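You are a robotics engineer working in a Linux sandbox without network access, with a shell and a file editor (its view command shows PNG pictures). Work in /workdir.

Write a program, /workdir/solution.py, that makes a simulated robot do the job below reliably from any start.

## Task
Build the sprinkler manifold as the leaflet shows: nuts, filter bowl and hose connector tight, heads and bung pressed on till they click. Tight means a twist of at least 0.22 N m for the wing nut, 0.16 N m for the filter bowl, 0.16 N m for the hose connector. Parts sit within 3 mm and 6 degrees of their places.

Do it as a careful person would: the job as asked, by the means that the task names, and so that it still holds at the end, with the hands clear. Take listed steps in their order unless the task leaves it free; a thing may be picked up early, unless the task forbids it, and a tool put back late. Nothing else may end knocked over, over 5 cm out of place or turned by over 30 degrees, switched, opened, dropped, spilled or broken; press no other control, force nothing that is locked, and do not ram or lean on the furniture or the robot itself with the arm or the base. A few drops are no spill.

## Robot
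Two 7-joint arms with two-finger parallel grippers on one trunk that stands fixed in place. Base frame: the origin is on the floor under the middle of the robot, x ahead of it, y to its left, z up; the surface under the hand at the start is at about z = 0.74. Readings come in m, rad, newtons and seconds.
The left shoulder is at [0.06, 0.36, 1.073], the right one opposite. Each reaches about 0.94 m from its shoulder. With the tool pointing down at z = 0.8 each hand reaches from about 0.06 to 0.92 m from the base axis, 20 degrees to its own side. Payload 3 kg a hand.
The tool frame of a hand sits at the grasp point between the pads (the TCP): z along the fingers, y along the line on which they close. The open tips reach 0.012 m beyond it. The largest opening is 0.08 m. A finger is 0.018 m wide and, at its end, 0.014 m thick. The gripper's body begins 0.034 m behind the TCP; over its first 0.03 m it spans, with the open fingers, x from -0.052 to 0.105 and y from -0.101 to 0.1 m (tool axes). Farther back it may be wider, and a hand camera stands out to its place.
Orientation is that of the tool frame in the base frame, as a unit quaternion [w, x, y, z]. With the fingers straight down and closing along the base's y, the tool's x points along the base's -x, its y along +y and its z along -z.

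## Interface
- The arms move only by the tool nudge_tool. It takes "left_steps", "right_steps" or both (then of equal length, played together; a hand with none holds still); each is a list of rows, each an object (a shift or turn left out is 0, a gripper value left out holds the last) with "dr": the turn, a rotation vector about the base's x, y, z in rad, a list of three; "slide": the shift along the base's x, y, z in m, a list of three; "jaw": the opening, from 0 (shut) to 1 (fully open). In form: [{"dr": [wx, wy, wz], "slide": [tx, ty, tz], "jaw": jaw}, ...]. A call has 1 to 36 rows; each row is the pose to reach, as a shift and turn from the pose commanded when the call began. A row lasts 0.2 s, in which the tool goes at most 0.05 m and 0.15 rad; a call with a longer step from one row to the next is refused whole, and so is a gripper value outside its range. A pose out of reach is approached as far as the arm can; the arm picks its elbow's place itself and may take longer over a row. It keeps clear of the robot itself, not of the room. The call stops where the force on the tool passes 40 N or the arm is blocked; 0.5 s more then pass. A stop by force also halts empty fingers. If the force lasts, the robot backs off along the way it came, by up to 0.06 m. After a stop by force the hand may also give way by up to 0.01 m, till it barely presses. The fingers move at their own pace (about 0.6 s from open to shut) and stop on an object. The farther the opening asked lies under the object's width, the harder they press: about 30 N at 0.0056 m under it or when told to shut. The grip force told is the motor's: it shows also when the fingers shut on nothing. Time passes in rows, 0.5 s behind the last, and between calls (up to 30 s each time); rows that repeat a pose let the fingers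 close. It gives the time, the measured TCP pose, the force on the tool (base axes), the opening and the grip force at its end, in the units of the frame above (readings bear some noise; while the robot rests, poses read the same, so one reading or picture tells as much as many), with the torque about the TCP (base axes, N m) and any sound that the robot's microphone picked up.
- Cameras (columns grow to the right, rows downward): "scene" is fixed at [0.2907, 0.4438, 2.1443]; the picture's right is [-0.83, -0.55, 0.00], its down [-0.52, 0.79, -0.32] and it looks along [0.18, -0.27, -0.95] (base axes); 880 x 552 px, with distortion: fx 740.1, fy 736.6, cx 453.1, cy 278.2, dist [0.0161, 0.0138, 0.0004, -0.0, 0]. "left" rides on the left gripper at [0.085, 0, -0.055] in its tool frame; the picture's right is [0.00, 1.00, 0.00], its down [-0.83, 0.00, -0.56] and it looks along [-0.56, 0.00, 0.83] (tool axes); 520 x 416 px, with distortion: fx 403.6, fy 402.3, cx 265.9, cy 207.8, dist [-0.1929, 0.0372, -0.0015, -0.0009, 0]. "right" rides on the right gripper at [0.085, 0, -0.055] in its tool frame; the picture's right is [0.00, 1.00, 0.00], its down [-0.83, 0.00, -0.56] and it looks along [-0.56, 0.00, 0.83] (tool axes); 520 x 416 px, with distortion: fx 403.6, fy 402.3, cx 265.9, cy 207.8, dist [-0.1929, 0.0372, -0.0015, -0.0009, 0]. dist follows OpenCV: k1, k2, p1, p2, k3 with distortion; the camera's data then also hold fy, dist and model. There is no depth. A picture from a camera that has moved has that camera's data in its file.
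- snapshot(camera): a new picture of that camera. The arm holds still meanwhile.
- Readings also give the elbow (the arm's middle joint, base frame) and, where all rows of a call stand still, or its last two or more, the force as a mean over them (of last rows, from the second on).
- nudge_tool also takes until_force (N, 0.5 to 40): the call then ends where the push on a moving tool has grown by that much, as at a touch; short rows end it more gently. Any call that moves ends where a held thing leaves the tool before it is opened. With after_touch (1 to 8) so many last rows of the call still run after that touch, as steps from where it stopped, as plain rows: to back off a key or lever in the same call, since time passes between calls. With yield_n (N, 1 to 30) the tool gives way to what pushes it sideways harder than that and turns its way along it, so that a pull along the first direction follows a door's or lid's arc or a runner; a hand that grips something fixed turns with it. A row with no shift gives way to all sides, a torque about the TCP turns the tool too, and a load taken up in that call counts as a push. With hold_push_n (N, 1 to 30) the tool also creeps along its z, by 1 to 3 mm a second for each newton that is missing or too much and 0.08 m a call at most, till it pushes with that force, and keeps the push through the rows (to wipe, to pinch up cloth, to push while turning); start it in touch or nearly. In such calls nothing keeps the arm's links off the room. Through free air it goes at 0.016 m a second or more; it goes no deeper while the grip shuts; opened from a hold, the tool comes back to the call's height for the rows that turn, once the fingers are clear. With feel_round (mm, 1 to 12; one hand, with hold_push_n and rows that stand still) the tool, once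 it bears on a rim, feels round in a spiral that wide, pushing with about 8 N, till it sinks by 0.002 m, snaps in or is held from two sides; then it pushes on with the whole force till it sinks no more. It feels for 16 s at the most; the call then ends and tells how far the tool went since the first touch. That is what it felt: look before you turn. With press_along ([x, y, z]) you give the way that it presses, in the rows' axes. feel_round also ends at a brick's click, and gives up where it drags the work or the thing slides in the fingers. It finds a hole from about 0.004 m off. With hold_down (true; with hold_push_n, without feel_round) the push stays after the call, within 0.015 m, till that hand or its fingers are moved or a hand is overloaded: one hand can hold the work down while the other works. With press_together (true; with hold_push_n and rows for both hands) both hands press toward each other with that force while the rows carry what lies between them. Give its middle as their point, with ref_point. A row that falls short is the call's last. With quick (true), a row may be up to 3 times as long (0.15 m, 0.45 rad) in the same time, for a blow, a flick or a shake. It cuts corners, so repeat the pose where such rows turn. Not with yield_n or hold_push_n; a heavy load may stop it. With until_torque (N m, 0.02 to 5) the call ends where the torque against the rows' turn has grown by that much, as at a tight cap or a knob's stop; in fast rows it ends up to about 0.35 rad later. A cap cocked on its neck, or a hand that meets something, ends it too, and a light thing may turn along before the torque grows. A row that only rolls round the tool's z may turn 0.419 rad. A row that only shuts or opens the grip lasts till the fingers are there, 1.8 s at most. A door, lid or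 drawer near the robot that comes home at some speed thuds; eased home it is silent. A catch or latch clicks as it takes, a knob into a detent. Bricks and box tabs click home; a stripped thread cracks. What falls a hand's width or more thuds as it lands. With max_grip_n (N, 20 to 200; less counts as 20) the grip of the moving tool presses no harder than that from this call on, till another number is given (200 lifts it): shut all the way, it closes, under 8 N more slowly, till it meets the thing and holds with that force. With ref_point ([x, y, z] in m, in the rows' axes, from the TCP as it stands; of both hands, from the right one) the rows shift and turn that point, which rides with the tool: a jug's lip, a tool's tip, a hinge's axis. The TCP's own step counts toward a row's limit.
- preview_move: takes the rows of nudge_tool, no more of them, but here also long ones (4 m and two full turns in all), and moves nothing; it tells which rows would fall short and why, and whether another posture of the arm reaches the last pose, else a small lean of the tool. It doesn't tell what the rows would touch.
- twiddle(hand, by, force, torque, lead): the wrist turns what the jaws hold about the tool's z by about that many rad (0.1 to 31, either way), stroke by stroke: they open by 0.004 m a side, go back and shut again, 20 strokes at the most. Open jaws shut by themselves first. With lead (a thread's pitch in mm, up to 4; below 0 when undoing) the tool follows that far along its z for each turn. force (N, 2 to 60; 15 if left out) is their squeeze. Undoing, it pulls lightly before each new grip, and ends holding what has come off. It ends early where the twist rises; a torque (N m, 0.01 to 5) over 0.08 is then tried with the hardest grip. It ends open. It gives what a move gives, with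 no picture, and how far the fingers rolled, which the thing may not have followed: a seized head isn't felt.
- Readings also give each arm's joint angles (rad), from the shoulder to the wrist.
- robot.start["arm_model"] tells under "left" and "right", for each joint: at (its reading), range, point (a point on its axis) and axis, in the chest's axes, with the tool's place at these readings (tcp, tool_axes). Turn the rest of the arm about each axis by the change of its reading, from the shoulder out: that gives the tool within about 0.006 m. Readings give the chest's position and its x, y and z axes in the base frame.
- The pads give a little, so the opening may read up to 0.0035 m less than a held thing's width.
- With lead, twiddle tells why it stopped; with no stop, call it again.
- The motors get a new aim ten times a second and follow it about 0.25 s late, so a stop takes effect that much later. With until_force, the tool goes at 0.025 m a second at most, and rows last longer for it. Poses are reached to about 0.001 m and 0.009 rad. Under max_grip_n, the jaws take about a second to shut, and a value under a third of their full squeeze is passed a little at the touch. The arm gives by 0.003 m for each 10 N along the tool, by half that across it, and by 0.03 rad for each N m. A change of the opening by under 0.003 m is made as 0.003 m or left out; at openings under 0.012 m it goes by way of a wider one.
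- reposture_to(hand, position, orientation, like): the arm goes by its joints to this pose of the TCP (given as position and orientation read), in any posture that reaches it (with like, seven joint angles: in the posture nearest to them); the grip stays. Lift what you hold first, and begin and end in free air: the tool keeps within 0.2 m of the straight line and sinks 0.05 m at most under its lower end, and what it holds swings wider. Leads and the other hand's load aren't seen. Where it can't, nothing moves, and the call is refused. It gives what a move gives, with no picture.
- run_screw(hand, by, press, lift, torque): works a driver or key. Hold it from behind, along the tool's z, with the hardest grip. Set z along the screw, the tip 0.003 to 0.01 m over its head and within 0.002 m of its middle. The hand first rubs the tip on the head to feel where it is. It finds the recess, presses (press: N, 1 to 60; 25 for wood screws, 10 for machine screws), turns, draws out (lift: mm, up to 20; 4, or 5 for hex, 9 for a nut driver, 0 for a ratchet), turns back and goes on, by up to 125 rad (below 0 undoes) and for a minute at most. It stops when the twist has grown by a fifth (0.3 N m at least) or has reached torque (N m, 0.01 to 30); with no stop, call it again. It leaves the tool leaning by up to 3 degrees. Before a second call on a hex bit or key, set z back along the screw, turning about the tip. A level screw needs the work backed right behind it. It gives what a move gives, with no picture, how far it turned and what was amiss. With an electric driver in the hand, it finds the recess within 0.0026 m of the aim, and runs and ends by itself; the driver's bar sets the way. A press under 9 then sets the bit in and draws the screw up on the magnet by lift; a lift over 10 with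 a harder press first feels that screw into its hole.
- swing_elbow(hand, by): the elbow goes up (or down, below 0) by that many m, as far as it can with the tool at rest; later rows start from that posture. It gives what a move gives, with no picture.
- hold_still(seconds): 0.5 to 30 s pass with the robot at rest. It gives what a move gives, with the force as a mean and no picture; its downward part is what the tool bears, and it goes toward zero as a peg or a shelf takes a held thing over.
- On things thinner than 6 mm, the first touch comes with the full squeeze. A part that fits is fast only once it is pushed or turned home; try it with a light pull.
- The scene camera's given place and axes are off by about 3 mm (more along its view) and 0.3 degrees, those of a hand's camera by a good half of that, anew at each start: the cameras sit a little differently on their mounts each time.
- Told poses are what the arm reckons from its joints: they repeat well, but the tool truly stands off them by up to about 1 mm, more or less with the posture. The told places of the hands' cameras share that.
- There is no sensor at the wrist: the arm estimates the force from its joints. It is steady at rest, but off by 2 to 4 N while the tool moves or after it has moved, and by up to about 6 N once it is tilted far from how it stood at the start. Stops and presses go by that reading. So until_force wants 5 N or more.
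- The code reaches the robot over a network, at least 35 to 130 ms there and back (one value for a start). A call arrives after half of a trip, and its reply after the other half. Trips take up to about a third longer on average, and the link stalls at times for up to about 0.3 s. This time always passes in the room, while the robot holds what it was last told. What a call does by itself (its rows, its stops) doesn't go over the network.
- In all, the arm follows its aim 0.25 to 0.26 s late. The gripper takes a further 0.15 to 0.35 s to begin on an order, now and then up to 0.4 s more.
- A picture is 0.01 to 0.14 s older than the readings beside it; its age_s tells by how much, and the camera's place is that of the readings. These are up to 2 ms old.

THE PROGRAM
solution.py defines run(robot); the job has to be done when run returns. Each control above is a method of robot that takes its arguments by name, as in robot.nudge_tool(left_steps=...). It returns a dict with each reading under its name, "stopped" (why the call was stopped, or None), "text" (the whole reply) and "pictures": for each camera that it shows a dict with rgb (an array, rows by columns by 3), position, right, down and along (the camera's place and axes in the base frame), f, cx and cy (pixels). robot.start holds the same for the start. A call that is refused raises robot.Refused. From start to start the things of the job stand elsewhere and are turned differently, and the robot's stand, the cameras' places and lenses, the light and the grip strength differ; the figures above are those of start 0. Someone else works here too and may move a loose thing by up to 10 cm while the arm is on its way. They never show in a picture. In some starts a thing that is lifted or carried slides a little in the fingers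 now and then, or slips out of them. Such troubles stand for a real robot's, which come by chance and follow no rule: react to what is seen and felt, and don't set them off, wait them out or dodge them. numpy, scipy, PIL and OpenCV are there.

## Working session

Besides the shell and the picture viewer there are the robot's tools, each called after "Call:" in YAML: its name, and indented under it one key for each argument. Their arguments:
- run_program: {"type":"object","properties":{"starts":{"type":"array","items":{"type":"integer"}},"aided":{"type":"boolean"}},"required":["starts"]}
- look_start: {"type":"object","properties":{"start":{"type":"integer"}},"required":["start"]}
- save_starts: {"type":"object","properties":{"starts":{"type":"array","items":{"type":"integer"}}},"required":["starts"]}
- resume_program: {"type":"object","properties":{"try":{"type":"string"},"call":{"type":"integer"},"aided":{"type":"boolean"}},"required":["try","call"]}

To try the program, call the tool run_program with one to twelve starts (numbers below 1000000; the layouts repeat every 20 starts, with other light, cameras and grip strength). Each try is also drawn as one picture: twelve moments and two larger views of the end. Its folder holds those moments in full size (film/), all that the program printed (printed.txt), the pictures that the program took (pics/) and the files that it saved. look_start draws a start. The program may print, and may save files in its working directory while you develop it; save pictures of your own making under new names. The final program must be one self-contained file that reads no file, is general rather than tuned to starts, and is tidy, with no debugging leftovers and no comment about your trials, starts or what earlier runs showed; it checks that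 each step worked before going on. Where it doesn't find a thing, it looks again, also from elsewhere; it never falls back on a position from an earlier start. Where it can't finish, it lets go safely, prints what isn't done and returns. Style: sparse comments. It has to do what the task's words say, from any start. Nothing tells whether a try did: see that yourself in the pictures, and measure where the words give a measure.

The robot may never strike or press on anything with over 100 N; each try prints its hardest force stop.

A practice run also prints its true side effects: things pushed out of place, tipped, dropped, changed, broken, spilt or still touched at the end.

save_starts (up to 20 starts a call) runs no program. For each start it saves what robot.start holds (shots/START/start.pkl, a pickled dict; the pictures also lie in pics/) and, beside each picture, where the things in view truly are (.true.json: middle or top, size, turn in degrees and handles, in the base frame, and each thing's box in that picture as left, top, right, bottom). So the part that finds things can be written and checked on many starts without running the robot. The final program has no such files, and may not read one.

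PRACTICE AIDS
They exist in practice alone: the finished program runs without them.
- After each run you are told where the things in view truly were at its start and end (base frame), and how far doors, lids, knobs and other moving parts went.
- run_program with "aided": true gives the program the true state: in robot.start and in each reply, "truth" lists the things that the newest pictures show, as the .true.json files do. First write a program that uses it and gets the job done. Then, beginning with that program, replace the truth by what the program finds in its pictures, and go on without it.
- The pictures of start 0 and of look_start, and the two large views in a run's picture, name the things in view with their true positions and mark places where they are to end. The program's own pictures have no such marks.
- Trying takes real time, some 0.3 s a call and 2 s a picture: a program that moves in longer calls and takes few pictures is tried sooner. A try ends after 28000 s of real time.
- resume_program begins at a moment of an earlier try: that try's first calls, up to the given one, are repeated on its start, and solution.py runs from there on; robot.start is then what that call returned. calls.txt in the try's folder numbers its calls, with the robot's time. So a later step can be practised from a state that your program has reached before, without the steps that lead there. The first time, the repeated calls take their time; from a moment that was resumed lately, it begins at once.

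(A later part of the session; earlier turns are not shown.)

```bash
cd /workdir && cat src/c_sight.py src/d_find.py
```

```text
# ---------------------------------------------------------------- pictures and model fits

def twisted(pose, twist, pivot):
    R = turn(twist[3:])
    return Pose(R @ (pose.p - pivot) + pivot + twist[:3], R @ pose.R)


def freedom(slide=(0, 0, 0), spin=(0, 0, 0), axes=np.eye(3)):
    """Rows of twists, each as large as its motion is uncertain (mm and degrees)."""
    rows = np.kron(np.eye(2), axes.T) * np.r_[np.array(slide) * MM, np.radians(spin)][:, None]
    return rows[norm(rows) > 0]


def covered(points, eye, things, margin):
    hidden = np.zeros(len(points), bool)
    for thing in things:
        back = thing.pose.inverse()
        hidden |= thing.shape.hides(back(points), back(eye), margin)
    return hidden


class Shot:
    def __init__(self, picture, mount=Pose(), blinds=()):
        axes = np.column_stack([picture[key] for key in ("right", "down", "along")])
        self.told = Pose(picture["position"], Rotation.from_matrix(axes).as_matrix())
        self.pose = self.told * mount
        self.K = np.array([[picture["f"], 0, picture["cx"]], [0, picture["fy"], picture["cy"]], [0, 0, 1]])
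        self.dist = np.array(picture["dist"], float)
        self.rgb = np.ascontiguousarray(picture["rgb"])
        self.size = self.rgb.shape[1::-1]
        self.blinds = list(blinds)
        soft = cv2.GaussianBlur(np.sqrt(self.rgb.astype(np.float32) + 4), (0, 0), 0.7)
        self.slopes = [cv2.Scharr(soft, -1, dx, 1 - dx) / 32 for dx in (1, 0)]
        self.bench, self.colours = None, {}

    def project(self, points):
        local = self.pose.inverse()(points)
        xy = local[..., :2] / np.maximum(local[..., 2:], 0.005)
        xy = xy / np.maximum(1, norm(xy)[..., None] / 1.3)
        x, y = xy[..., 0], xy[..., 1]
        k1, k2, p1, p2, k3 = self.dist
        r = x * x + y * y
        gain = 1 + r * (k1 + r * (k2 + r * k3))
        bent = [x * gain + 2 * p1 * x * y + p2 * (r + 2 * x * x), y * gain + p1 * (r + 2 * y * y) + 2 * p2 * x * y]
        return np.stack(bent, -1) * np.diag(self.K)[:2] + self.K[:2, 2]

    def rays(self, pixels):
        xy = cv2.undistortPoints(np.array(pixels, float).reshape(-1, 1, 2), self.K, self.dist)[:, 0]
        return (np.c_[xy, np.ones(len(xy))] @ self.pose.R.T).reshape(np.shape(pixels)[:-1] + (3,))

    def ground(self, pixels, z):
        rays = self.rays(pixels)
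        return self.pose.p + rays * (z - self.pose.p[2]) / np.minimum(rays[..., 2:], -0.01)

    def inside(self, pixels, border=2):
        return ((pixels >= border) & (pixels < np.array(self.size) - 1 - border)).all(-1)

    def faces(self, thing):
        corners = thing.pose(thing.shape.corners[::3])
        return self.inside(self.project(corners)).any() and self.pose.inverse()(corners)[:, 2].min() > 0.02

    def clear(self, points, things):
        return ~(covered(points, self.pose.p, things, -0.3 * MM) | covered(points, self.pose.p, self.blinds, MM))

    def shows(self, thing, others):
        """The share of a thing's visible surface that has its colour, and the share of its front that is visible."""
        points = thing.pose(thing.shape.skin)
        points = points[~covered(points, self.pose.p, [thing], -0.3 * MM)]
        pixels = self.project(points)
        keep = self.inside(pixels) & self.clear(points, others)
        columns, rows = pixels[keep].round().astype(int).T
        inner = cv2.erode(self.draw([thing]).astype(np.uint8), np.ones((3, 3)))[rows, columns] > 0
        return self.colours[thing.colour][rows, columns][inner].sum() / max(1, inner.sum()), keep.mean()

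    def draw(self, things, grow=0, corner=0, size=None):
        mask = np.zeros((self.size if size is None else size)[::-1], np.uint8)
        for thing in things:
            pixels = (16 * (self.project(thing.pose(thing.shape.corners)) - corner)).round().astype(np.int32)
            for piece in np.split(pixels, np.cumsum([len(piece) for piece in thing.shape.pieces])[:-1]):
                cv2.fillConvexPoly(mask, cv2.convexHull(piece), 1, shift=4)
        return (cv2.dilate(mask, np.ones((2 * grow + 1,) * 2, np.uint8)) if grow else mask) > 0

    def contour(self, thing, others):
        """Visible edge points of a thing: in space, in the picture, and their normals there."""
        points, ways = thing.shape.outline(thing.pose.inverse()(self.pose.p))
        points, ways = thing.pose(points), ways @ thing.pose.R.T
        keep = self.inside(self.project(points), 3)
        points, ways = points[keep], ways[keep]
        keep = self.clear(points, [thing, *others])
        points, ways = points[keep], ways[keep]
        pixels = self.project(points)
        return points, pixels, unit(self.project(points + ways * 1e-4) - pixels)[:, ::-1] * [1, -1]

    def edginess(self, pixels, normals, offsets):
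        spots = (pixels[:, None] + normals[:, None] * offsets[:, None]).astype(np.float32)
        gx, gy = (cv2.remap(g, spots, None, cv2.INTER_CUBIC, borderMode=cv2.BORDER_CONSTANT) for g in self.slopes)
        nx, ny = normals[:, 0, None, None], normals[:, 1, None, None]
        across = norm(gx * nx + gy * ny)
        strength = across - 0.6 * norm(gx * ny - gy * nx) - 0.5 * gaussian_filter1d(across, 7, axis=1)
        return np.maximum(strength, 0)

    def shifts(self, points, normals, twists, pivot):
        """How far each twist moves each point along its normal, in pixels."""
        moves = twists[:, None, :3] + np.cross(twists[:, None, 3:], points - pivot)
        return (((self.project(points + moves * 0.01) - self.project(points)) * normals).sum(-1) / 0.01).T


def align(strength, offsets, J, before, noise=2.0):
    """The step that brings contour points onto edges, and how well they then lie there."""
    step = np.zeros(J.shape[1])
    peak = strength / (strength.max(1, keepdims=True) + 0.12)
    if offsets[-1] > 3:
        n, some = min(3, len(step) - 1), np.arange(0, len(J), len(J) // 200 + 1)
        span = np.minimum(offsets[-1] / np.maximum(np.abs(J[:, :n]).max(0), 1e-6), 4)
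        grids = [np.linspace(-1, 1, count) for count in (21, 21, 11)[:n]]
        trials = np.stack(np.meshgrid(*grids), -1).reshape(-1, n) * span
        cells = ((trials @ J[some, :n].T - offsets[0]) * 2).round().astype(int).clip(0, len(offsets) - 1)
        votes = gaussian_filter1d(peak, 2, axis=1)[some, cells].mean(1)
        step[:n] = trials[np.argmax(votes - 0.002 * ((trials + before[:n]) ** 2).sum(1))]
    for width in (2.0, 1.6, 1.3, 1.1, 1.0, 0.9, 0.8, 0.8, 0.8, 0.8):
        weights = peak ** 2 * np.exp(-0.5 * ((offsets - (J @ step)[:, None]) / width) ** 2)
        total = weights.sum(1) + 1e-9
        trust = total / (total + 0.5) / noise ** 2
        step = np.linalg.solve((J.T * trust) @ J + np.eye(len(step)), (J.T * trust) @ (weights @ offsets / total) - before)
    cells = ((J @ step - offsets[0]) * 2).round().astype(int).clip(0, len(offsets) - 1)
    found = strength[np.arange(len(J)), cells]
    return step, found / (found + 0.1)


def fit(thing, shots, twists, others=(), reach=(8, 3, 3)):
    """Moves a thing within its freedom till its edges lie on those seen; returns pose and score.

    A small thing may also swell a little, so that its size is not taken for its distance.
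    """
    pivot, total, score = thing.centre, np.zeros(len(twists)), 0.0
    pose, swell = thing.pose, 0.03 * (thing.shape.radius < 0.08)
    for pixels_off in reach:
        offsets = np.arange(-pixels_off, pixels_off + 0.1, 0.5)
        strengths, Js = [], []
        for shot in shots:
            points, pixels, normals = shot.contour(thing.at(pose), others)
            if len(points):
                outward = ((pixels - shot.project(pose(thing.shape.middle))) * normals).sum(1)
                strengths.append(shot.edginess(pixels, normals, offsets))
                Js.append(np.c_[shot.shifts(points, normals, twists, pivot), swell * outward])
        count = sum(map(len, Js))
        if count < 12:
            return thing.pose, 0.0
        step, found = align(np.vstack(strengths), offsets, np.vstack(Js), np.r_[total, 0], max(2, count ** 0.5 / 4))
        total, score = total + step[:-1], found.mean()
        pose = twisted(thing.pose, total @ twists, pivot)
    return pose, score


def calibrate(shots, things, others, mount):
    """Finds how a hand camera sits from pictures taken with the wrist turned; also moves the things."""
    lens = freedom((1.7, 1.7, 2.2), (0.17, 0.17, 0.17))
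    loose = freedom((5, 5, 0), (0, 0, 2))
    starts, pivots = [t.pose for t in things], [t.centre for t in things]
    total, scores = np.zeros(6 + 3 * len(things)), []
    total[:6] = np.r_[mount.p, rotvec(mount.R)] / np.diag(lens)
    for pixels_off in (7, 5, 3, 3, 3):
        offsets = np.arange(-pixels_off, pixels_off + 0.1, 0.5)
        strengths, Js = [], []
        for shot in shots:
            for k, thing in enumerate(things):
                points, pixels, normals = shot.contour(thing, [t for t in [*things, *others] if t is not thing])
                if len(points):
                    J = np.zeros((len(points), len(total)))
                    J[:, :6] = -shot.shifts(points, normals, lens @ np.kron(np.eye(2), shot.told.R.T), shot.told.p)
                    J[:, 6 + 3 * k:9 + 3 * k] = shot.shifts(points, normals, loose, pivots[k])
                    strengths.append(shot.edginess(pixels, normals, offsets))
                    Js.append(J)
        step, found = align(np.vstack(strengths), offsets, np.vstack(Js), total)
        scores = [part.mean() for part in np.split(found, np.cumsum([len(J) for J in Js])[:-1])]
        total = total + step
        mount = twisted(Pose(), total[:6] @ lens, np.zeros(3))
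        for shot in shots:
            shot.pose = shot.told * mount
        for k, thing in enumerate(things):
            thing.pose = twisted(starts[k], total[6 + 3 * k:9 + 3 * k] @ loose, pivots[k])
    return mount, min(scores)


# ---------------------------------------------------------------- finding things

def colour_classes(rgb, mat):
    """Sorts pixels by their tint and lightness against the mat's."""
    tone = np.log(rgb / mat)
    light, red, blue = tone[..., 1], tone[..., 0] - tone[..., 1], tone[..., 2] - tone[..., 1]
    plain = (blue < 0.33) & (np.abs(red) < 0.22)
    neutral, dull = plain & (blue - red > 0.075), plain & (blue - red > -0.12)
    orange = (red > 0.27) & (blue < -0.2) & (red - blue > 0.58)
    around = cv2.medianBlur(np.uint8(np.clip(128 + 100 * light[::4, ::4], 0, 255)), 25)
    shaded = dull & (light < cv2.resize(around / 100 - 1.28, light.shape[::-1]) - 0.22)
    return dict(red=(red > 0.38) & (red + blue > 0.4), green=(red < -0.22) & (blue < -0.1),
                blue=(red < -0.15) & (blue > 0.33), orange=orange,
                yellow=(red + blue < -0.1) & (np.abs(red) < 0.24),
                brown=(red + 0.7 * blue > 0.08) & (red < 0.42) & (light < -0.25) & ~orange,
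                wood=(red > 0.06) & (red < 0.3) & (blue < 0),
                black=(dull & (light < -0.85)) | (neutral & (light < -0.7)),
                pale=(neutral | (shaded & (blue - red > 0.035))) & (light > -1.0),
                doubtful=(neutral | (shaded & (blue - red > -0.05))) & (light > -1.0))


MISTAKEN_FOR = dict(pale=("pale", "black", "brown", "blue"), black=("pale", "black", "brown", "wood"),
                    brown=("wood", "orange", "red"), wood=("brown", "orange"))


class Clues:
    """What a picture says of where a thing of some colour may be, given the things that are known."""

    def __init__(self, shot, colour, known):
        self.shot = shot
        blind = shot.draw(shot.blinds, 3) | ~shot.bench
        similar = MISTAKEN_FOR.get(colour, ())
        self.mine = shot.colours[colour] & ~blind & ~shot.draw([t for t in known if t.colour in (None, *similar)], 2)
        self.other = ~(self.mine | blind | shot.draw(known, 2) | (shot.colours["doubtful"] & bool(similar)))

    def window(self, thing, spare):
        """The thing's outline in a window round it, and the picture's clues there."""
        pixels = self.shot.project(thing.pose(thing.shape.corners))
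        border = int(spare * np.ptp(pixels, axis=0).min()) + 2
        low, high = pixels.min(0).astype(int) - border, pixels.max(0).astype(int) + border + 1
        clues = np.zeros((2, *(high - low)[::-1]), bool)
        (left, top), (right, bottom) = np.clip([low, high], 0, self.shot.size)
        if left < right and top < bottom:
            for copy, whole in zip(clues, (self.mine, self.other)):
                copy[top - low[1]:bottom - low[1], left - low[0]:right - low[0]] = whole[top:bottom, left:right]
        return self.shot.draw([thing], 0, low, high - low), *clues, border

    def count(self, thing):
        """Pixels of its colour and of others within its outline, of its colour just outside, and in all."""
        if not self.shot.faces(thing):
            return np.zeros(4)
        inside, mine, other, border = self.window(thing, 0.25)
        near = cv2.dilate(inside.astype(np.uint8), np.ones((2 * border - 1,) * 2, np.uint8)) > 0
        return np.array([(inside & mine).sum(), (inside & other).sum(), (near & ~inside & mine).sum(), inside.sum()])

    def slide(self, thing):
        """Shifts a thing to where its outline covers the most of its colour; also tells how much that is."""
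        inside, mine, other, border = self.window(thing, 0.6)
        pattern = inside[border:-border, border:-border].astype(np.float32)
        votes = cv2.matchTemplate(mine.astype(np.float32) - other, pattern, cv2.TM_CCORR)
        shifts = np.stack(np.meshgrid(*[np.arange(-border, border + 1)] * 2), -1).reshape(-1, 2)
        shift = shifts[np.argmax(votes.ravel() - 0.02 * norm(shifts))]
        goal = self.shot.ground(self.shot.project(thing.centre) + shift, thing.centre[2])
        return votes.max(), thing.at(thing.pose.shifted(goal - thing.centre))

    def blobs(self, thing):
        """The middles of patches of its colour that are about as large as the thing."""
        _, _, stats, middles = cv2.connectedComponentsWithStats(self.mine.astype(np.uint8))
        areas, middles = stats[1:, 4], middles[1:]
        distance = norm(self.shot.ground(middles, MAT_Z + 0.02) - self.shot.pose.p) if len(areas) else 0
        areas = areas * (distance / self.shot.K[0, 0]) ** 2
        a, b, c = np.sort(np.ptp(thing.shape.corners, axis=0))
        fitting = (areas > 0.2 * a * b) & (areas < 4 * b * c)
        return [(self, pixel, self.shot.ground(pixel, MAT_Z + 0.015)) for pixel in middles[fitting]]

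    def cut(self, pixel):
        """How far out a pixel lies, where things are more likely cut off."""
        return np.abs(pixel / self.shot.size - (0.5, 0.42)).max()


def overlap(thing, clues):
    """How well outline and colour agree, and the largest share of the thing that a picture shows."""
    counts = np.array([c.count(thing) for c in clues])
    shares = counts / np.maximum(counts[:, 3:], 1)
    hit, missed, beside, _ = shares.sum(0)
    return hit / (hit + missed + beside + 0.05), (shares[:, 0] + shares[:, 1]).max()


def resting(thing, R, centre, support):
    z = support - ((thing.shape.corners - thing.shape.middle) @ R[2]).min()
    return thing.at(Pose(np.array([*centre[:2], z]) - R @ thing.shape.middle, R))


def settled(part):
    """A part as it comes to rest on the mat."""
    tilt = 0 if part.pose.tilt < 45 else 180 if part.pose.tilt > 145 else part.lying
    return resting(part, attitude(part.pose.yaw, tilt), part.centre, MAT_Z)


def rests(thing):
    """The attitudes in which a thing may lie about."""
    if not isinstance(thing, Part):
        return attitude(range(-118, -60, 4), 0)
    if thing.shape is PIPE:
        return attitude(range(0, 360, 5), 0)
    ends = (0,) if thing.shape is SCREEN or thing.name.endswith("riser") else (0, 180)
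    ways = [attitude([0] if thing.round else range(0, 180, 15), tilt) for tilt in ends]
    ways.append(attitude(range(0, 360, 15), thing.lying))
    if thing.shape is NUT:
        ways += [ways[-1] @ about_z(20), ways[-1] @ about_z(-20), attitude(range(0, 360, 15), 121)]
    return np.vstack(ways)


def refit(thing, shots, others, slide=3, spin=6, reach=(6, 3, 3), lift=0):
    """Fits the level place and the yaw of a resting thing, and how far a wing nut has rolled."""
    turning = thing.pose.tilt % 179.9 > 1 or not getattr(thing, "round", False)
    twists = freedom((slide, slide, 0), (0, 0, spin * turning))
    if thing.shape is NUT and abs(thing.pose.tilt - 90) < 1:
        twists = np.vstack([twists, freedom(spin=(0, 0, spin), axes=thing.pose.R)])
    pose, score = fit(thing, shots, np.vstack([twists, freedom((0, 0, lift))]), others, reach)
    return thing.at(pose), score


def candidates(thing, clues, known, supports, near):
    """Scored guesses for a thing, one for each patch of its colour."""
    found, spent = [], []
    for c, pixel, place in sorted((blob for c in clues for blob in c.blobs(thing)), key=lambda blob: blob[0].cut(blob[1])):
        if near is not None and norm((place - near)[:2]) > 0.035 + thing.shape.radius:
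            continue
        if any(c.shot.draw([guess], 3)[int(pixel[1]), int(pixel[0])] for guess in spent):
            continue
        guesses = []
        for R in rests(thing):
            rough = resting(thing, R, place, MAT_Z)
            rough = resting(thing, R, c.shot.ground(pixel, rough.centre[2]), MAT_Z)
            for support in supports(rough, 0.025):
                centre = c.shot.ground(pixel, rough.centre[2] + support - MAT_Z)
                guesses.append(c.slide(resting(thing, R, centre, support)))
        guesses.sort(key=lambda pair: -pair[0])
        guesses = [c.slide(guess)[1] for rank, (_, guess) in enumerate(guesses) if rank < 14 or
                   (guess.pose.tilt % 179.9 < 1 and getattr(thing, "round", False))]
        guesses = [guess for guess in guesses if np.isclose(supports(guess, 0.006), guess.bottom, atol=MM).any()]
        guesses = sorted(((overlap(guess, clues)[0], guess) for guess in guesses), key=lambda pair: -pair[0])
        tried, scored = [], []
        for agreement, guess in guesses:
            if len(tried) < 5 and agreement > max(0.33, guesses[0][0] - 0.25) and not any(alike(guess, t) for t in tried):
                tried.append(guess)
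                scored.append(judged(guess, clues, known))
        if scored:
            found.append(max(scored, key=lambda pair: pair[0]))
            spent += [found[-1][1]] * bool(found[-1][0] > 0.5)
    return found


def judged(guess, clues, known, **options):
    guess, edges = refit(guess, [c.shot for c in clues if c.shot.faces(guess)], known, **options)
    agreement, shown = overlap(guess, clues)
    return (agreement + edges) / 2 * min(1, shown / 0.6), guess


def alike(a, b):
    period = 180 if a.shape is NUT and a.pose.tilt % 179.9 < 1 else 360
    return (abs(a.centre[2] - b.centre[2]) < MM and norm(a.pose.R[2] - b.pose.R[2]) < 0.05
            and abs(wrap(a.pose.yaw - b.pose.yaw, period)) < np.degrees(0.011 / a.shape.radius))
```

```bash
cd /workdir && cat src/e_bench.py src/f_room.py
```

```text
# ---------------------------------------------------------------- what is known of the bench

class Bench:
    def __init__(self):
        self.slab = Thing("slab", SLAB, None, "pale")
        self.block = Thing("riser block", BLOCK, None, "wood")
        self.frame = Pose([0.72, 0, MAT_Z], about_z(-90))
        self.parts = parts_in_order()
        self.pipe = self.parts[0]
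        self.tints = {}

    def things(self, *but):
        things = [self.slab, self.block, *self.parts]
        if self.slab.pose:
            things.append(Thing("leaflet", LEAFLET, self.frame))
        return [thing for thing in things if thing.pose and thing.name not in [other.name for other in but]]

    def obstacles(self, *but):
        return self.things(*but) + [Thing("mat", MAT, self.frame), Thing("table", TABLE, self.frame)]

    def loose(self):
        return [part for part in self.parts if not part.mounted]

    def under(self, head):
        return next(part for part in self.parts if part.name.endswith("riser") and part.seat[0] == head.seat[0])

    def goal(self, part):
        base = self.slab.pose * Pose([0, 0, SLAB_TOP * MM])
        if part.shape is PIPE:
            return base
        if part.shape is HEAD and self.under(part).mounted:
            foot = self.under(part).pose(part.seat - self.under(part).seat)
        else:
            foot = (base if part.shape is NUT else self.pipe.pose)(part.seat)
        return Pose(foot, about_z(base.yaw + 90))

    def see(self, camera, shot):
        """Adds colour classes to a shot, with the mat as the reference."""
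        grid = np.stack(np.meshgrid(*[np.arange(1.5, n, 4) for n in shot.size]), -1)
        u, v, _ = cv2.resize(self.frame.inverse()(shot.ground(grid, TABLE_Z)), shot.size).transpose(2, 0, 1)
        shot.bench = (np.abs(u) < 0.62) & (v > (-0.208 if self.slab.pose else -0.3)) & (v < 0.45)
        soft = cv2.GaussianBlur(shot.rgb.astype(np.float32), (0, 0), 0.8) + 8
        bare = soft[(np.abs(u) < 0.43) & (np.abs(v) < 0.18) & ~shot.draw(self.things() + shot.blinds, 5)][::5]
        if camera in self.tints:
            bare = bare[np.ptp(np.log(bare / self.tints[camera]), axis=1) < 0.09]
        else:
            bare = bare[bare[:, 1] >= np.median(bare[:, 1])]
        if len(bare) > 500 or camera not in self.tints:
            self.tints[camera] = np.median(bare[bare[:, 1] >= np.percentile(bare[:, 1], 20)], axis=0)
        shot.colours = colour_classes(soft, self.tints[camera])
        return shot

    def astray(self, shots):
        """Loose parts that the shots should show but don't."""
        gone = []
        for part in (part for part in self.loose() if part.pose):
            views = [shot.shows(part, self.things(part)) for shot in shots if shot.faces(part)]
            views = [colour for colour, visible in views if visible > 0.7]
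            if views and min(views) < 0.15:
                gone.append(part)
                note("  astray", part.name, views)  #DEV
        return gone

    def strangers(self, shots, near):
        """Whether the shots agree that something unknown lies near a place."""
        places = []
        for shot in shots:
            odd = np.any([shot.colours[part.colour] for part in self.parts[1:]], axis=0) & shot.bench
            odd &= ~shot.draw(self.things() + shot.blinds, 9)
            _, _, stats, middles = cv2.connectedComponentsWithStats(cv2.erode(odd.astype(np.uint8), np.ones((3, 3))))
            for area, place in zip(stats[1:, 4], shot.ground(middles, MAT_Z + 0.01)[1:]):
                if area * (norm(place - shot.pose.p) / shot.K[0, 0]) ** 2 > 110e-6 and norm(place - near) < 0.13:
                    places.append(place)
        if places: note("  strangers", self.frame.inverse()(places) * 1000)  #DEV
        return bool(places)

    def supports(self, thing, doubt):
        """Heights on which a thing may rest, when its place is known to within some doubt."""
        if not isinstance(thing, Part):
            return [MAT_Z]
        sunk = thing.name.endswith("riser") and thing.pose.tilt < 1
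        heights = []
        for pose, half, top in ((self.block.pose, (0.085, 0.025), 6 if sunk else 24),
                                (self.slab.pose, (0.17, 0.055), SLAB_TOP), (self.frame, (0.45, 1), 0)):
            beyond = (np.abs(pose.inverse()(thing.centre)[:2]) - half).max() if pose else 1
            if beyond < doubt:
                heights.append(MAT_Z + top * MM)
            if beyond < -doubt:
                return heights
        return heights + [TABLE_Z]

    def find(self, wanted, shots, least=0.5):
        """Places the wanted things that the shots show, the surest first."""
        for bar in (0.7, 0.62, least):
            missing = [thing for thing in wanted if not thing.pose]
            guesses, taken = [], []
            for shape, colour in dict.fromkeys((thing.shape, thing.colour) for thing in missing):
                kin = [thing for thing in missing if thing.shape is shape and thing.colour == colour]
                guesses += [(score, guess, kin) for score, guess in self.guesses(kin[0], shots)]
            for score, guess, kin in sorted(guesses, key=lambda entry: -entry[0]):
                free = [thing for thing in kin if not thing.pose]
                if score > (bar if taken else least) and free and not any(same_patch(guess, t, shots) for t in taken):
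                    free[0].pose = guess.pose
                    free[0].score = score  #DEV
                    taken.append(free[0])
            if not taken:
                break

    def guesses(self, thing, shots, near=None):
        known = self.things(thing)
        clues = [Clues(shot, thing.colour, known) for shot in shots]
        found = candidates(thing, clues, known, self.supports, near)
        if thing.name.endswith("riser") and self.block.pose:
            for hole in self.block.pose([(x, 0, 6 * MM) for x in (-0.06, 0, 0.06)]):
                if near is None or norm((hole - near)[:2]) < 0.03:
                    found.append(judged(thing.at(Pose(hole)), clues, known))
        return sorted(found, key=lambda pair: -pair[0])


def same_patch(a, b, shots):
    if norm(a.centre - b.centre) > a.shape.radius + b.shape.radius + 0.03:
        return False
    masks = [(shot.draw([a]), shot.draw([b])) for shot in shots if shot.faces(a) and shot.faces(b)]
    return bool(masks) and min((m & n).sum() / max(1, min(m.sum(), n.sum())) for m, n in masks) > 0.45


# ---------------------------------------------------------------- room for the hand

class Relief:
    """Heights of things round a place, widened by each of some margins (mm)."""

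    def __init__(self, things, centre, half=0.2, cell=MM, margins=(1, 2, 3, 5, 8)):
        self.origin, self.cell = np.array(centre[:2]) - half, cell
        count = int(2 * half / cell)
        top = np.zeros((count, count), np.float32)
        for thing in things:
            for piece, planes in zip(thing.shape.pieces, thing.shape.planes):
                cells = (thing.pose(piece)[:, :2] - self.origin) / cell
                (i, j), (k, m) = np.clip([cells.min(0) - 1, cells.max(0) + 2], 0, count).astype(int)
                xy = np.stack(np.mgrid[i:k, j:m], -1) * cell + self.origin
                normals = planes[:, :3] @ thing.pose.R.T
                side = xy @ normals[:, :2].T + planes[:, 3] - normals @ thing.pose.p - norm(normals[:, :2]) * cell / 2
                rise = np.where(np.abs(normals[:, 2]) < 1e-6, 1e-6, normals[:, 2])
                upper, lower = (-side / rise)[..., rise > 0].min(-1), (-side / rise)[..., rise < 0].max(-1)
                upper = np.minimum(upper, thing.pose(piece)[:, 2].max())
                top[i:k, j:m] = np.maximum(top[i:k, j:m], np.where(upper >= lower, upper, 0))
        self.tops = {}
        for margin in margins:
            width = 2 * round(margin * MM / cell) + 1
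            self.tops[margin] = cv2.dilate(top, cv2.getStructuringElement(cv2.MORPH_ELLIPSE, (width, width)))

    def gaps(self, points, margin):
        cells = ((points[..., :2] - self.origin) / self.cell + 0.5).astype(int).clip(0, len(self.tops[margin]) - 1)
        return (points[..., 2] - self.tops[margin][cells[..., 0], cells[..., 1]]).min(-1)

    def room(self, points, rise):
        """For each cloud of points the widest margin it keeps sideways; rise is the share kept below."""
        room, left = np.zeros(len(points)), np.arange(len(points))
        for margin in self.tops:
            left = left[self.gaps(points[left], margin) > (0.6 + rise * margin) * MM]
            room[left] = margin
        return room


def overall_relief(things):
    return Relief(things, (0.7, 0), 0.8, 4 * MM, (12, 32, 64))


def placed(points, stances):
    axes = tool_axes(stances).transpose(0, 2, 1).astype(np.float32)
    return points.astype(np.float32) @ axes + stances[:, None, :3].astype(np.float32)


def finger_skin(opening):
    return np.vstack([finger.pose(FINGER.skin) for finger in fingers(Pose(), opening)])


def pad_point(pitch, rise):
    """The middle of a pad at a height over its lowest corner, in the tool frame."""
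    sin, cos = np.sin(np.radians(abs(pitch))) + 1e-6, np.cos(np.radians(pitch))
    rise = min(rise / MM, 9 * (sin + cos)) + 0.01
    inset = (min(18, rise / sin) + max(0, (rise - 18 * cos) / sin)) / 2
    return np.array([np.copysign(9 - inset, pitch) if inset < 9 else 0, 0, 12 - (rise - inset * sin) / cos]) * MM
```

```bash
cd /workdir && cat src/g_arm.py src/h_plan.py
```

```text
# ---------------------------------------------------------------- arms

def stance_of(pose, near_yaw):
    lean = unit(pose.axis[:2]) * np.degrees(np.arccos(np.clip(-pose.R[2, 2], -1, 1)))
    upright = turn(np.radians([-lean[1], lean[0], 0])) @ pose.R
    return np.array([*pose.p, near_yaw + wrap(heading(upright[:, 1]) - 90 - near_yaw), *lean])


class Arm:
    def __init__(self, robot, side):
        self.robot, self.side = robot, side
        self.sign = 1 if side == "left" else -1
        model = robot.start["arm_model"][side]
        chest = Pose(robot.start["chest position"], np.array(robot.start["chest axes"]).T)
        self.q0, self.limits = np.array(model["at"]), np.array(model["range"])
        self.points, self.axes = chest(model["point"]), unit(np.array(model["axis"]) @ chest.R.T)
        self.home = chest * Pose(model["tcp"], np.array(model["tool_axes"]).T)
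        self.shoulder = self.points[0]
        self.mount = Pose()
        self.part = self.hold = self.grasp = None
        self.touching = self.parked = False
        self.read(robot.start)
        self.at, self.doubt = stance_of(self.pose, 0), 1.0

    def read(self, reply):
        w, x, y, z = reply[self.side + "_orientation"]
        self.pose = Pose(reply[self.side + "_position"], Rotation.from_quat([x, y, z, w]).as_matrix())
        self.opening = reply[self.side + "_opening"]
        self.force = np.array(reply[self.side + "_force"])
        self.torque = np.array(reply[self.side + "_ft_torque"])
        self.elbow = np.array(reply[self.side + "_elbow"])
        self.stopped = reply["stopped"] or ""
        self.snapped = any(sound in str(reply.get("heard", "")) for sound in ("snap", "click"))
        self.reply = reply  #DEV
        if reply.get("heard"): note("   heard", reply["heard"], reply["t"])  #DEV

    @property
    def load(self):
        return [self.part.at(self.pose * self.hold, self.grasp.shape)] if self.part else []

    def bearing(self, p):
        return heading(np.asarray(p) - self.shoulder)

    def yaws(self, p, step, through=0.0):
        """The yaws within the wrist's range at a place."""
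        middle = self.bearing(p) - 45 * self.sign
        yaws = through + step * np.arange(-720 // step, 720 // step)
        return yaws[np.abs(yaws - middle) < 165]

    def forward(self, q):
        n = len(q)
        R, t = np.tile(np.eye(3), (n, 1, 1)), np.zeros((n, 3))
        points, axes = np.zeros((n, 7, 3)), np.zeros((n, 7, 3))
        for j in range(7):
            points[:, j], axes[:, j] = R @ self.points[j] + t, R @ self.axes[j]
            R = R @ turn(np.outer(q[:, j] - self.q0[j], self.axes[j]))
            t = points[:, j] - R @ self.points[j]
        return R @ self.home.p + t, R @ self.home.R, points, axes

    def postures(self, stances):
        """How strained the elbow-up posture is for each stance (over 1: unusable), and points in the wrist."""
        p, goal = stances[:, :3], tool_axes(stances)
        swing = self.bearing(p - 0.2 * goal[:, :, 2])
        q = np.tile([0.0, 0.5, 0.0, 1.7, 0.0, 0.9, 0.0], (len(p), 1))
        q[:, 0] = np.radians(swing) * self.axes[0, 2]
        q[:, 6] = np.radians(stances[:, 3] - swing) * np.sign(self.axes[6, 2])
        ease = np.array([1, 1, 0.15, 1, 1, 1, 1])
        for _ in range(20):
            tcp, R, points, axes = self.forward(q)
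            error = np.hstack([p - tcp, 0.2 * rotvec(goal @ R.transpose(0, 2, 1))])
            J = np.concatenate([np.cross(axes, tcp[:, None] - points), 0.2 * axes], 2) * ease[:, None]
            step = (J @ np.linalg.solve(J.transpose(0, 2, 1) @ J + 2e-4 * np.eye(6), error[..., None]))[..., 0] * ease
            q += step / np.maximum(1, np.abs(step).max(1, keepdims=True) / 0.4)
            q[:, 3] = np.maximum(q[:, 3], 0.55)
        margin = np.minimum(q - self.limits[:, 0], self.limits[:, 1] - q).min(1)
        strain = np.max([norm(error) / MM, (0.5 - margin) / 0.36, (1.0 - q[:, 3]) / 0.3,
                         (0.75 - q[:, 5]) / 0.4, (np.abs(q[:, 4]) - 1.0) / 0.6], axis=0)
        wrist = points[:, 5]
        self.q = q  #DEV
        return strain, np.stack([p - 0.2 * goal[:, :, 2], wrist + 0.05 * axes[:, 5], wrist - 0.05 * axes[:, 5],
                                 0.7 * wrist + 0.3 * points[:, 3]], 1)

    def send(self, path, jaw=None, **options):
        """Rows count from the commanded pose, which is tracked here and corrected by the readings."""
        turns = rotvec(tool_axes(path) @ tool_axes(self.at).T)
        rows = [{"slide": (s[:3] - self.at[:3]).tolist(), "dr": dr.tolist()} for s, dr in zip(path, turns)]
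        if jaw is not None:
            rows[0]["jaw"] = float(np.clip(jaw / 0.08, 0, 1))
        self.parked = False
        self.read(self.robot.nudge_tool(**{self.side + "_steps": rows}, **options))
        nearest = path[np.argmin(np.abs(wrap(path[:, 3] - stance_of(self.pose, 0)[3])) + 0.001 * -np.arange(len(path)))]
        measured = stance_of(self.pose, nearest[3])
        error = measured - path[-1]
        if not self.stopped and not self.touching and (norm(error[:3]) > 0.008 or norm(error[3:]) > 4):
            self.stopped = "it fell short"
        if self.stopped or "hold_push_n" in options:
            self.at, self.doubt = measured, 1.0
        else:
            share = 0 if self.touching else self.doubt / (self.doubt + 1)
            self.at, self.doubt = path[-1] + share * error, self.doubt * (1 - share) + 0.03
        if "left the tool" in self.stopped and self.part:
            raise Trouble(f"the {self.part.name} slipped out of the hand")

    def move(self, *stations, jaw=None, step=0.03, angle=7.5, **options):
        """Goes through the stations; returns whether a touch or a twist that was asked for stopped it."""
        path = between([self.at, *stations], step, angle)
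        for first in range(0, len(path), 36):
            rows = path[first:first + 36]
            self.send(rows, jaw, **options)
            if self.stopped == "it fell short" and len(between([self.at, rows[-1]], 0.005, 3)) < 6:
                self.send(between([self.at, rows[-1]], 0.005, 3), **options)
            if "asked" in self.stopped:
                return True
            if self.stopped:
                note("  STOP", self.reply["text"][:300], self.at, rows[-1])  #DEV
                raise Trouble(f"the {self.side} arm was stopped: {self.stopped}")
        return False

    def rise(self, by, **options):
        return self.move(moved(self.at, by * UP), **options)

    def roll(self, yaw):
        self.move(np.r_[self.at[:3], yaw, self.at[4:]], angle=20)

    def jaws(self, opening, **options):
        self.send(self.at[None], opening, **options)

    def let_go(self, opening):
        self.part = self.hold = None
        self.jaws(opening)
        self.touching = False


# ---------------------------------------------------------------- planning

PITCHES = (0, 10, 20, 30, 33, 35, 38, 41, 45, 50, -10, -20, -30, -38, -42, -45, -48, -51, -55)
GOOD_ENOUGH = 1.6


@dataclass
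class Grasp:
    arm: Arm
    stance: np.ndarray
    hold: Pose
    point: np.ndarray
    width: float
    merit: float
    shape: Shape = None
    score: float = 0.0

    @property
    def endwise(self):
        return abs(self.hold.axis[1]) > 0.5

    def pitches_for(self, tilt):
        """The tool's pitches at which the held part has a tilt."""
        if self.endwise:
            return [self.stance[4:] @ level(self.stance[3])[:2]] * bool(tilt > 45)
        upright = np.degrees(np.arctan2(-self.hold.axis[0], -self.hold.axis[2]))
        return [pitch for pitch in {wrap(upright + tilt), wrap(upright - tilt)} if -60.5 < pitch < 56]


@dataclass
class Move:
    grasp: Grasp
    place: np.ndarray
    merit: float
    final: bool = False

    @property
    def landing(self):
        return tool_pose(self.place) * self.grasp.hold


class Planner:
    """Chooses hands and stances for one part among the things that stand about."""

    def __init__(self, bench, arms, part, absent=(), added=()):
        self.bench, self.arms, self.part = bench, arms, part
        self.things = bench.obstacles(part, *absent) + list(added)
        self.overall = overall_relief(self.things)
        self.reliefs = {}

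    def relief(self, point):
        key = tuple(np.round(point[:2] / 0.06))
        if key not in self.reliefs:
            self.reliefs[key] = Relief(self.things, np.array(key) * 0.06, 0.22)
        return self.reliefs[key]

    def merits(self, arm, stances, opening):
        """Higher with more room, less lean and less strain; minus infinity where a stance will not do."""
        merits = np.full(len(stances), -np.inf)
        relief = self.relief(stances[0])
        left = np.flatnonzero(norm(stances[:, :3] - 0.2 * tool_axes(stances)[:, :, 2] - arm.shoulder) < 0.83)
        room = np.full(len(left), 8.0)
        for cloud, rise in ((finger_skin(opening), 0), (HAND.skin, 0.4)):
            if len(left):
                room = np.minimum(room, relief.room(placed(cloud, stances[left]), rise))
                left, room = left[room > 0], room[room > 0]
        if len(left):
            strain, wrist = arm.postures(stances[left])
            clear = (self.overall.gaps(wrist, 32) > 0.06) & (self.overall.gaps(wrist, 64) > 0.035)
            askew = np.abs(stances[left, 3] - arm.bearing(stances[0, :3]))
            merit = 5 - 5 / room - norm(stances[left, 4:]) / 25 - strain - askew / 250
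            merits[left] = np.where(clear & (strain < 1), merit, -np.inf)
        return merits

    def best(self, arm, groups, opening):
        """The best stance of each group, with its merit."""
        merits = np.split(self.merits(arm, np.vstack(groups), opening), np.cumsum([len(g) for g in groups])[:-1])
        return [(m.max(), group[m.argmax()]) for group, m in zip(groups, merits)]

    def grasps(self, pose):
        part = self.part.at(pose)
        lying = 1 < pose.tilt < 179
        height, width = part.side_grip if lying else part.grip
        point = part.handle([0, 0, height])
        if part.toppled:
            point = point - pose.R[2] * (pose(point)[2] - part.bottom - 4.2 * MM)
        rise = min(9 * MM if pose.tilt > 1 else part.rise, pose(point)[2] - part.bottom - 1.4 * MM)
        ways = [(point, width, rise, 0, PITCHES)]
        if part.shape is NUT and pose.tilt < 1:
            ways.append((np.array([0, 0, 6 * MM]), 14.6 * MM, 4.4 * MM, 90, (0, 10, 20, -10, -20)))
        if part.shape is NUT and abs(pose.tilt - 90) < 5:
            ways += [(np.array([0, y, 9.5]) * MM, 19 * MM, (5.9 + y * pose.R[2, 1]) * MM, 90, (0, 10, -10))
                     for y in (-8.5, 8.5) if y * pose.R[2, 1] > -1]
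        if lying and part.round and part.shape.height < 0.068:
            middle = np.array([0, 0, part.shape.height / 2])
            ways += [(middle, part.shape.height, min(9 * MM, pose(middle)[2] - floor - 1.6 * MM), 90, (0, 15, 30, -15, -30))
                     for floor in {round(part.bottom, 3), max(MAT_Z, round(part.bottom, 3))}]
        found = []
        for arm in self.arms:
            for point, width, rise, across, pitches in ways:
                yaws = arm.yaws(pose(point), 15 if part.round and not lying else 180, (pose * part.handle).yaw + across)
                groups = [reaching(pose(point) + max(0, MM - rise) * UP, pad_point(pitch, max(rise, MM)), yaws, pitch)
                          for pitch in pitches]
                if lying or part.shape is PIPE:
                    groups = [s[None] for group in groups for s in group]
                found += [Grasp(arm, s, tool_pose(s).inverse() * pose, point, width, merit - across / 60)
                          for merit, s in self.best(arm, groups, width + 9 * MM) if np.isfinite(merit)]
        return found

    def placing(self, grasps, contact, tilts, yaw, final=False):
        """The best move that brings a part's grip point to contact(grasp, pitch), or None."""
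        moves = []
        for arm in self.arms:
            options = []
            for g, tilt in ((g, tilt) for g in grasps if g.arm is arm for tilt in tilts):
                for pitch in g.pitches_for(tilt):
                    point = contact(g, pitch)
                    through = 0 if yaw is None else yaw - (tool_pose(stance(point, 0, pitch)) * g.hold).yaw
                    yaws = arm.yaws(point, 360 if yaw is not None else 15 if final else 30, through)
                    if len(yaws) and not (final and abs(pitch) > self.part.pitch):
                        options.append((g, (tilt ** 2 - tilts[0] ** 2) / (20 * tilts[-1] + 1), reaching(point, g.hold(g.point), yaws, pitch)))
            if options:
                best = self.best(arm, [option[2] for option in options], max(g.width for g, *_ in options) + 6 * MM)
                moves += [Move(g, s, merit + g.merit - cost, final)
                          for (g, cost, _), (merit, s) in zip(options, best) if np.isfinite(merit)]
        return max(moves, key=lambda move: move.merit, default=None)

    def mounting(self, grasps):
        goal = self.bench.goal(self.part)
        return self.placing(grasps, lambda g, _: goal(g.point), [0], goal.yaw if self.part.shape is PIPE else None, True)

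    def setting_down(self, grasps, spot, tilt, yaw=None):
        def contact(g, pitch):
            up = (tool_axes(stance(spot, 0, pitch)) @ g.hold.R)[2]
            return np.array([*spot[:2], MAT_Z - ((self.part.shape.corners - g.point) @ up).min()])

        raised = tilt == 0 and self.part.slack and (tool_pose(grasps[0].stance) * grasps[0].hold).tilt > 45
        move = self.placing(grasps, contact, np.array([0.3, 0.7, 1]) * self.part.slack if raised else [tilt], yaw)
        if move and self.relief(spot).gaps(move.landing(self.part.shape.skin) + 2 * MM * UP, 8) > 0:
            return move

    def spots(self, toward):
        """Free places on the mat, the handiest first."""
        frame = self.bench.frame
        spots = [(u, v, 0) for u in np.arange(-0.36, 0.37, 0.06) for v in (-0.125, -0.152, -0.175)]
        spots += [(side * u, v, 0) for side in (-1, 1) for u in (0.26, 0.36) for v in (-0.06, 0.02, 0.1)]
        spots = frame(spots)
        free = [self.overall.gaps(spots[:, None] + MM * UP, margin) > 0 for margin in (32, 64)]
        edge = frame.inverse()(spots)[:, 1] < -0.16
        cost = norm((spots - toward)[:, :2]) + 0.1 * ~free[1] + 0.1 * edge
        return spots[[k for k in np.argsort(cost) if free[0][k]]]

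    def next_move(self, pose, may_shift=True):
        """Mounts the part if one grasp will do; otherwise sets it down so that it gets closer to that."""
        part, grasps = self.part, self.grasps(pose)
        goal = self.bench.goal(part)
        best = self.mounting(grasps)
        if part.shape is PIPE:
            aims = [(0, goal.yaw)] * may_shift
        elif pose.tilt < 1:
            aims = [(0, None)] * may_shift
        elif pose.tilt < 179:
            aims = [(0, None)] + [(part.lying, self.bench.frame.yaw - 90 + by) for by in (0, 45, -45, 90, -90)] * may_shift
        else:
            aims = [(90, None)]
        spots = self.spots((pose.p + 2 * goal.p) * [1, 0.6, 1] / 3 - [0.1, 0, 0])
        for tilt, yaw in aims:
            if not grasps or (best and best.merit > GOOD_ENOUGH):
                break
            moves = []
            for spot in spots[:24 if yaw is None or tilt == 0 else 6]:
                moves += filter(None, [self.setting_down(grasps, spot, tilt, yaw)])
                if len(moves) > 2 and max(move.merit for move in moves) > GOOD_ENOUGH + 2:
                    break
            for move in sorted(moves, key=lambda move: -move.merit)[:3]:
                if not best or best.merit < min(move.merit, GOOD_ENOUGH):
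                    following = self.next_move(settled(part.at(move.landing)).pose, bool(pose.tilt > 179))
                    move.merit = min(move.merit, following.merit - 0.5) if following else -np.inf
                    if following and (not best or move.merit > best.merit):
                        best = move
        return best

    def clearings(self, away_from):
        """Moves that take the part out of the way, upright if it can be."""
        grasps = self.grasps(self.part.pose)
        spots = [spot for spot in self.spots(self.part.centre)
                 if norm((spot - away_from)[:, :2]).min() > 0.17 and norm(spot - self.part.centre) > 0.06]
        for tilt in dict.fromkeys((0, self.part.pose.tilt)) if grasps else ():
            for spot in spots[:16]:
                move = self.setting_down(grasps, spot, tilt)
                if move and move.merit > GOOD_ENOUGH - 1:
                    yield move

    def stroke(self, options, opening, wanted):
        """The best range of yaws for turning: options give the arm and a function from yaws to stances."""
        found = []
        for arm, stances in options:
            yaws = arm.yaws(stances(np.zeros(1))[0, :3], 5)
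            merits = self.merits(arm, stances(yaws), opening)
            for first in np.flatnonzero(np.isfinite(merits)):
                worst = np.minimum.accumulate(merits[first:])
                span = yaws[first:] - yaws[first]
                worth = np.where((span >= wanted[0]) & (span <= wanted[1]), worst + 1.5 * np.log(span + 1), -np.inf)
                found.append((worth.max(), arm, stances, yaws[first + worth.argmax()], yaws[first]))
        best = max(found, key=lambda entry: entry[0], default=(-np.inf,))
        return best[1:] if np.isfinite(best[0]) else None

    def gripping_stroke(self):
        part = self.part
        height, width, rise = (np.array([20, 31, 4.5]) * MM) if part.shape is CONNECTOR else (*part.grip, part.rise)
        contact = self.bench.goal(part)([0, 0, height])
        options = [(arm, partial(reaching, contact, pad_point(pitch, rise), pitch=pitch))
                   for arm in self.arms for pitch in (0, 10, 20, 30, 40, -10, -20, -30, -40)]
        stroke = self.stroke(options, width + 7 * MM, (25, 150))
        return stroke and (*stroke, width)

    def fork_stroke(self):
        """Turning a wing nut between the finger tips, which lean in under the pipe's ports."""
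        contact = self.bench.goal(self.part)([0, 0, FORK_HEIGHT + 2 * MM])
        leans = (10, 19, 24) if self.part.seat[0] < 0 else (19, 24)

        def stances(yaws, lean):
            s = stance(contact, yaws)
            s[..., 4:] = lean * level(self.bench.pipe.pose.yaw + 90)[:2]
            s[..., :3] -= tool_axes(s) @ [0, 0, 10 * MM]
            return s

        return self.stroke([(arm, partial(stances, lean=lean)) for arm in self.arms for lean in leans], FORK_GAP, (210, 210))

    def pressing(self):
        top = self.bench.goal(self.part)([0, 0, self.part.shape.height])
        found = [(*self.best(arm, [reaching(top, pad_point(pitch, 0), arm.yaws(top, 15), pitch)], 0)[0], arm)
                 for arm in self.arms for pitch in (0, 12, 24, 36, -12, -24, -36)]
        merit, s, arm = max(found, key=lambda entry: entry[0])
        return (arm, s) if np.isfinite(merit) else None


def bulk(opening, *more):
    return thinned(np.vstack([HAND.skin, finger_skin(opening), *more]), 10 * MM)


def route(arm, goal, things, opening):
    """Stations to a goal: straight up, across just over what stands about, and straight down."""
    relief = overall_relief(things)
    cloud = np.vstack([bulk(arm.opening), bulk(opening), *(arm.hold(part.shape.skin) for part in arm.load)])
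    clearance = 0.018 if arm.part else 0.035
    start = arm.at
    middle = (start + goal) / 2 * [1, 1, 1, 1, 0, 0]
    hub = np.r_[arm.shoulder[:2] + 0.62 * level(arm.bearing(middle[:3]))[:2], middle[2:]]
    early, late = np.r_[start[:3], goal[3:]], np.r_[goal[:3], start[3:]]
    options = []
    for via in ([], [middle], [late], [early], [start * [1, 1, 1, 1, 0, 0], goal * [1, 1, 1, 1, 0, 0]], [hub]):
        path = np.vstack([start, between([start, *via, goal], 0.02 if arm.part else 0.035, 7.4)])
        need = path[:, 2] - relief.gaps(placed(cloud, path), 12) + clearance
        wrist = arm.postures(path)[1]
        need = np.maximum(need, path[:, 2] + np.maximum(0.07 - relief.gaps(wrist, 32), 0.045 - relief.gaps(wrist, 64)))
        need[[0, -1]] = np.maximum(need[[0, -1]], path[[0, -1], 2])
        steps = np.arange(len(path))
        path[:, 2] = (need - 0.02 * np.maximum(np.abs(steps[:, None] - steps) - 2, 0)).max(1)
        strain = np.minimum(arm.postures(path)[0], 3)
        options.append((np.maximum(strain - max(1, strain[0], strain[-1]), 0).sum(), path))
        if options[-1][0] == 0:
            break
    path = min(options, key=lambda option: option[0])[1]
    return [path[0], *path, path[-1], goal]


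def viewpoint(arms, thing, things, yaws, distances=(0.19, 0.23, 0.28, 0.34, 0.42)):
    """The arm and stance that show a thing best from about one of the yaws."""
    relief, cloud = overall_relief([thing, *things]), bulk(0.08)
    distance, yaw, pitch = (a.ravel() for a in np.meshgrid(distances, yaws, (-12, 0, 12, 24, 36)))
    stances = stance(thing.centre, yaw, pitch)
    axes = tool_axes(stances)
    stances[:, :3] -= axes @ CAMERA_AT + distance[:, None] * (axes @ CAMERA_ALONG)
    cost = distance * 12 + np.abs(pitch + 6) / 25 + np.abs(yaw - yaws[0]) / 90
    cost[relief.gaps(placed(cloud, stances), 12) < 0.03] = np.inf
    sample = thing.pose(thinned(thing.shape.skin, thing.shape.radius / 2))
    near = [other for other in things if norm(other.centre - thing.centre) < 0.12 + other.shape.radius]
    options = []
    for arm in arms:
        strain, wrist = arm.postures(stances)
        total = np.where((strain < 1) & (relief.gaps(wrist, 64) > 0.06), cost + strain + 0.5 * arm.parked, np.inf)
        for k in np.argsort(total)[:25]:
            hidden = covered(sample, tool_pose(stances[k])(CAMERA_AT), near, -MM).mean()
            options.append((total[k] + 5 * hidden, arm, stances[k]))
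    total, arm, s = min(options, key=lambda option: option[0])
    return (arm, s) if np.isfinite(total) else None
```

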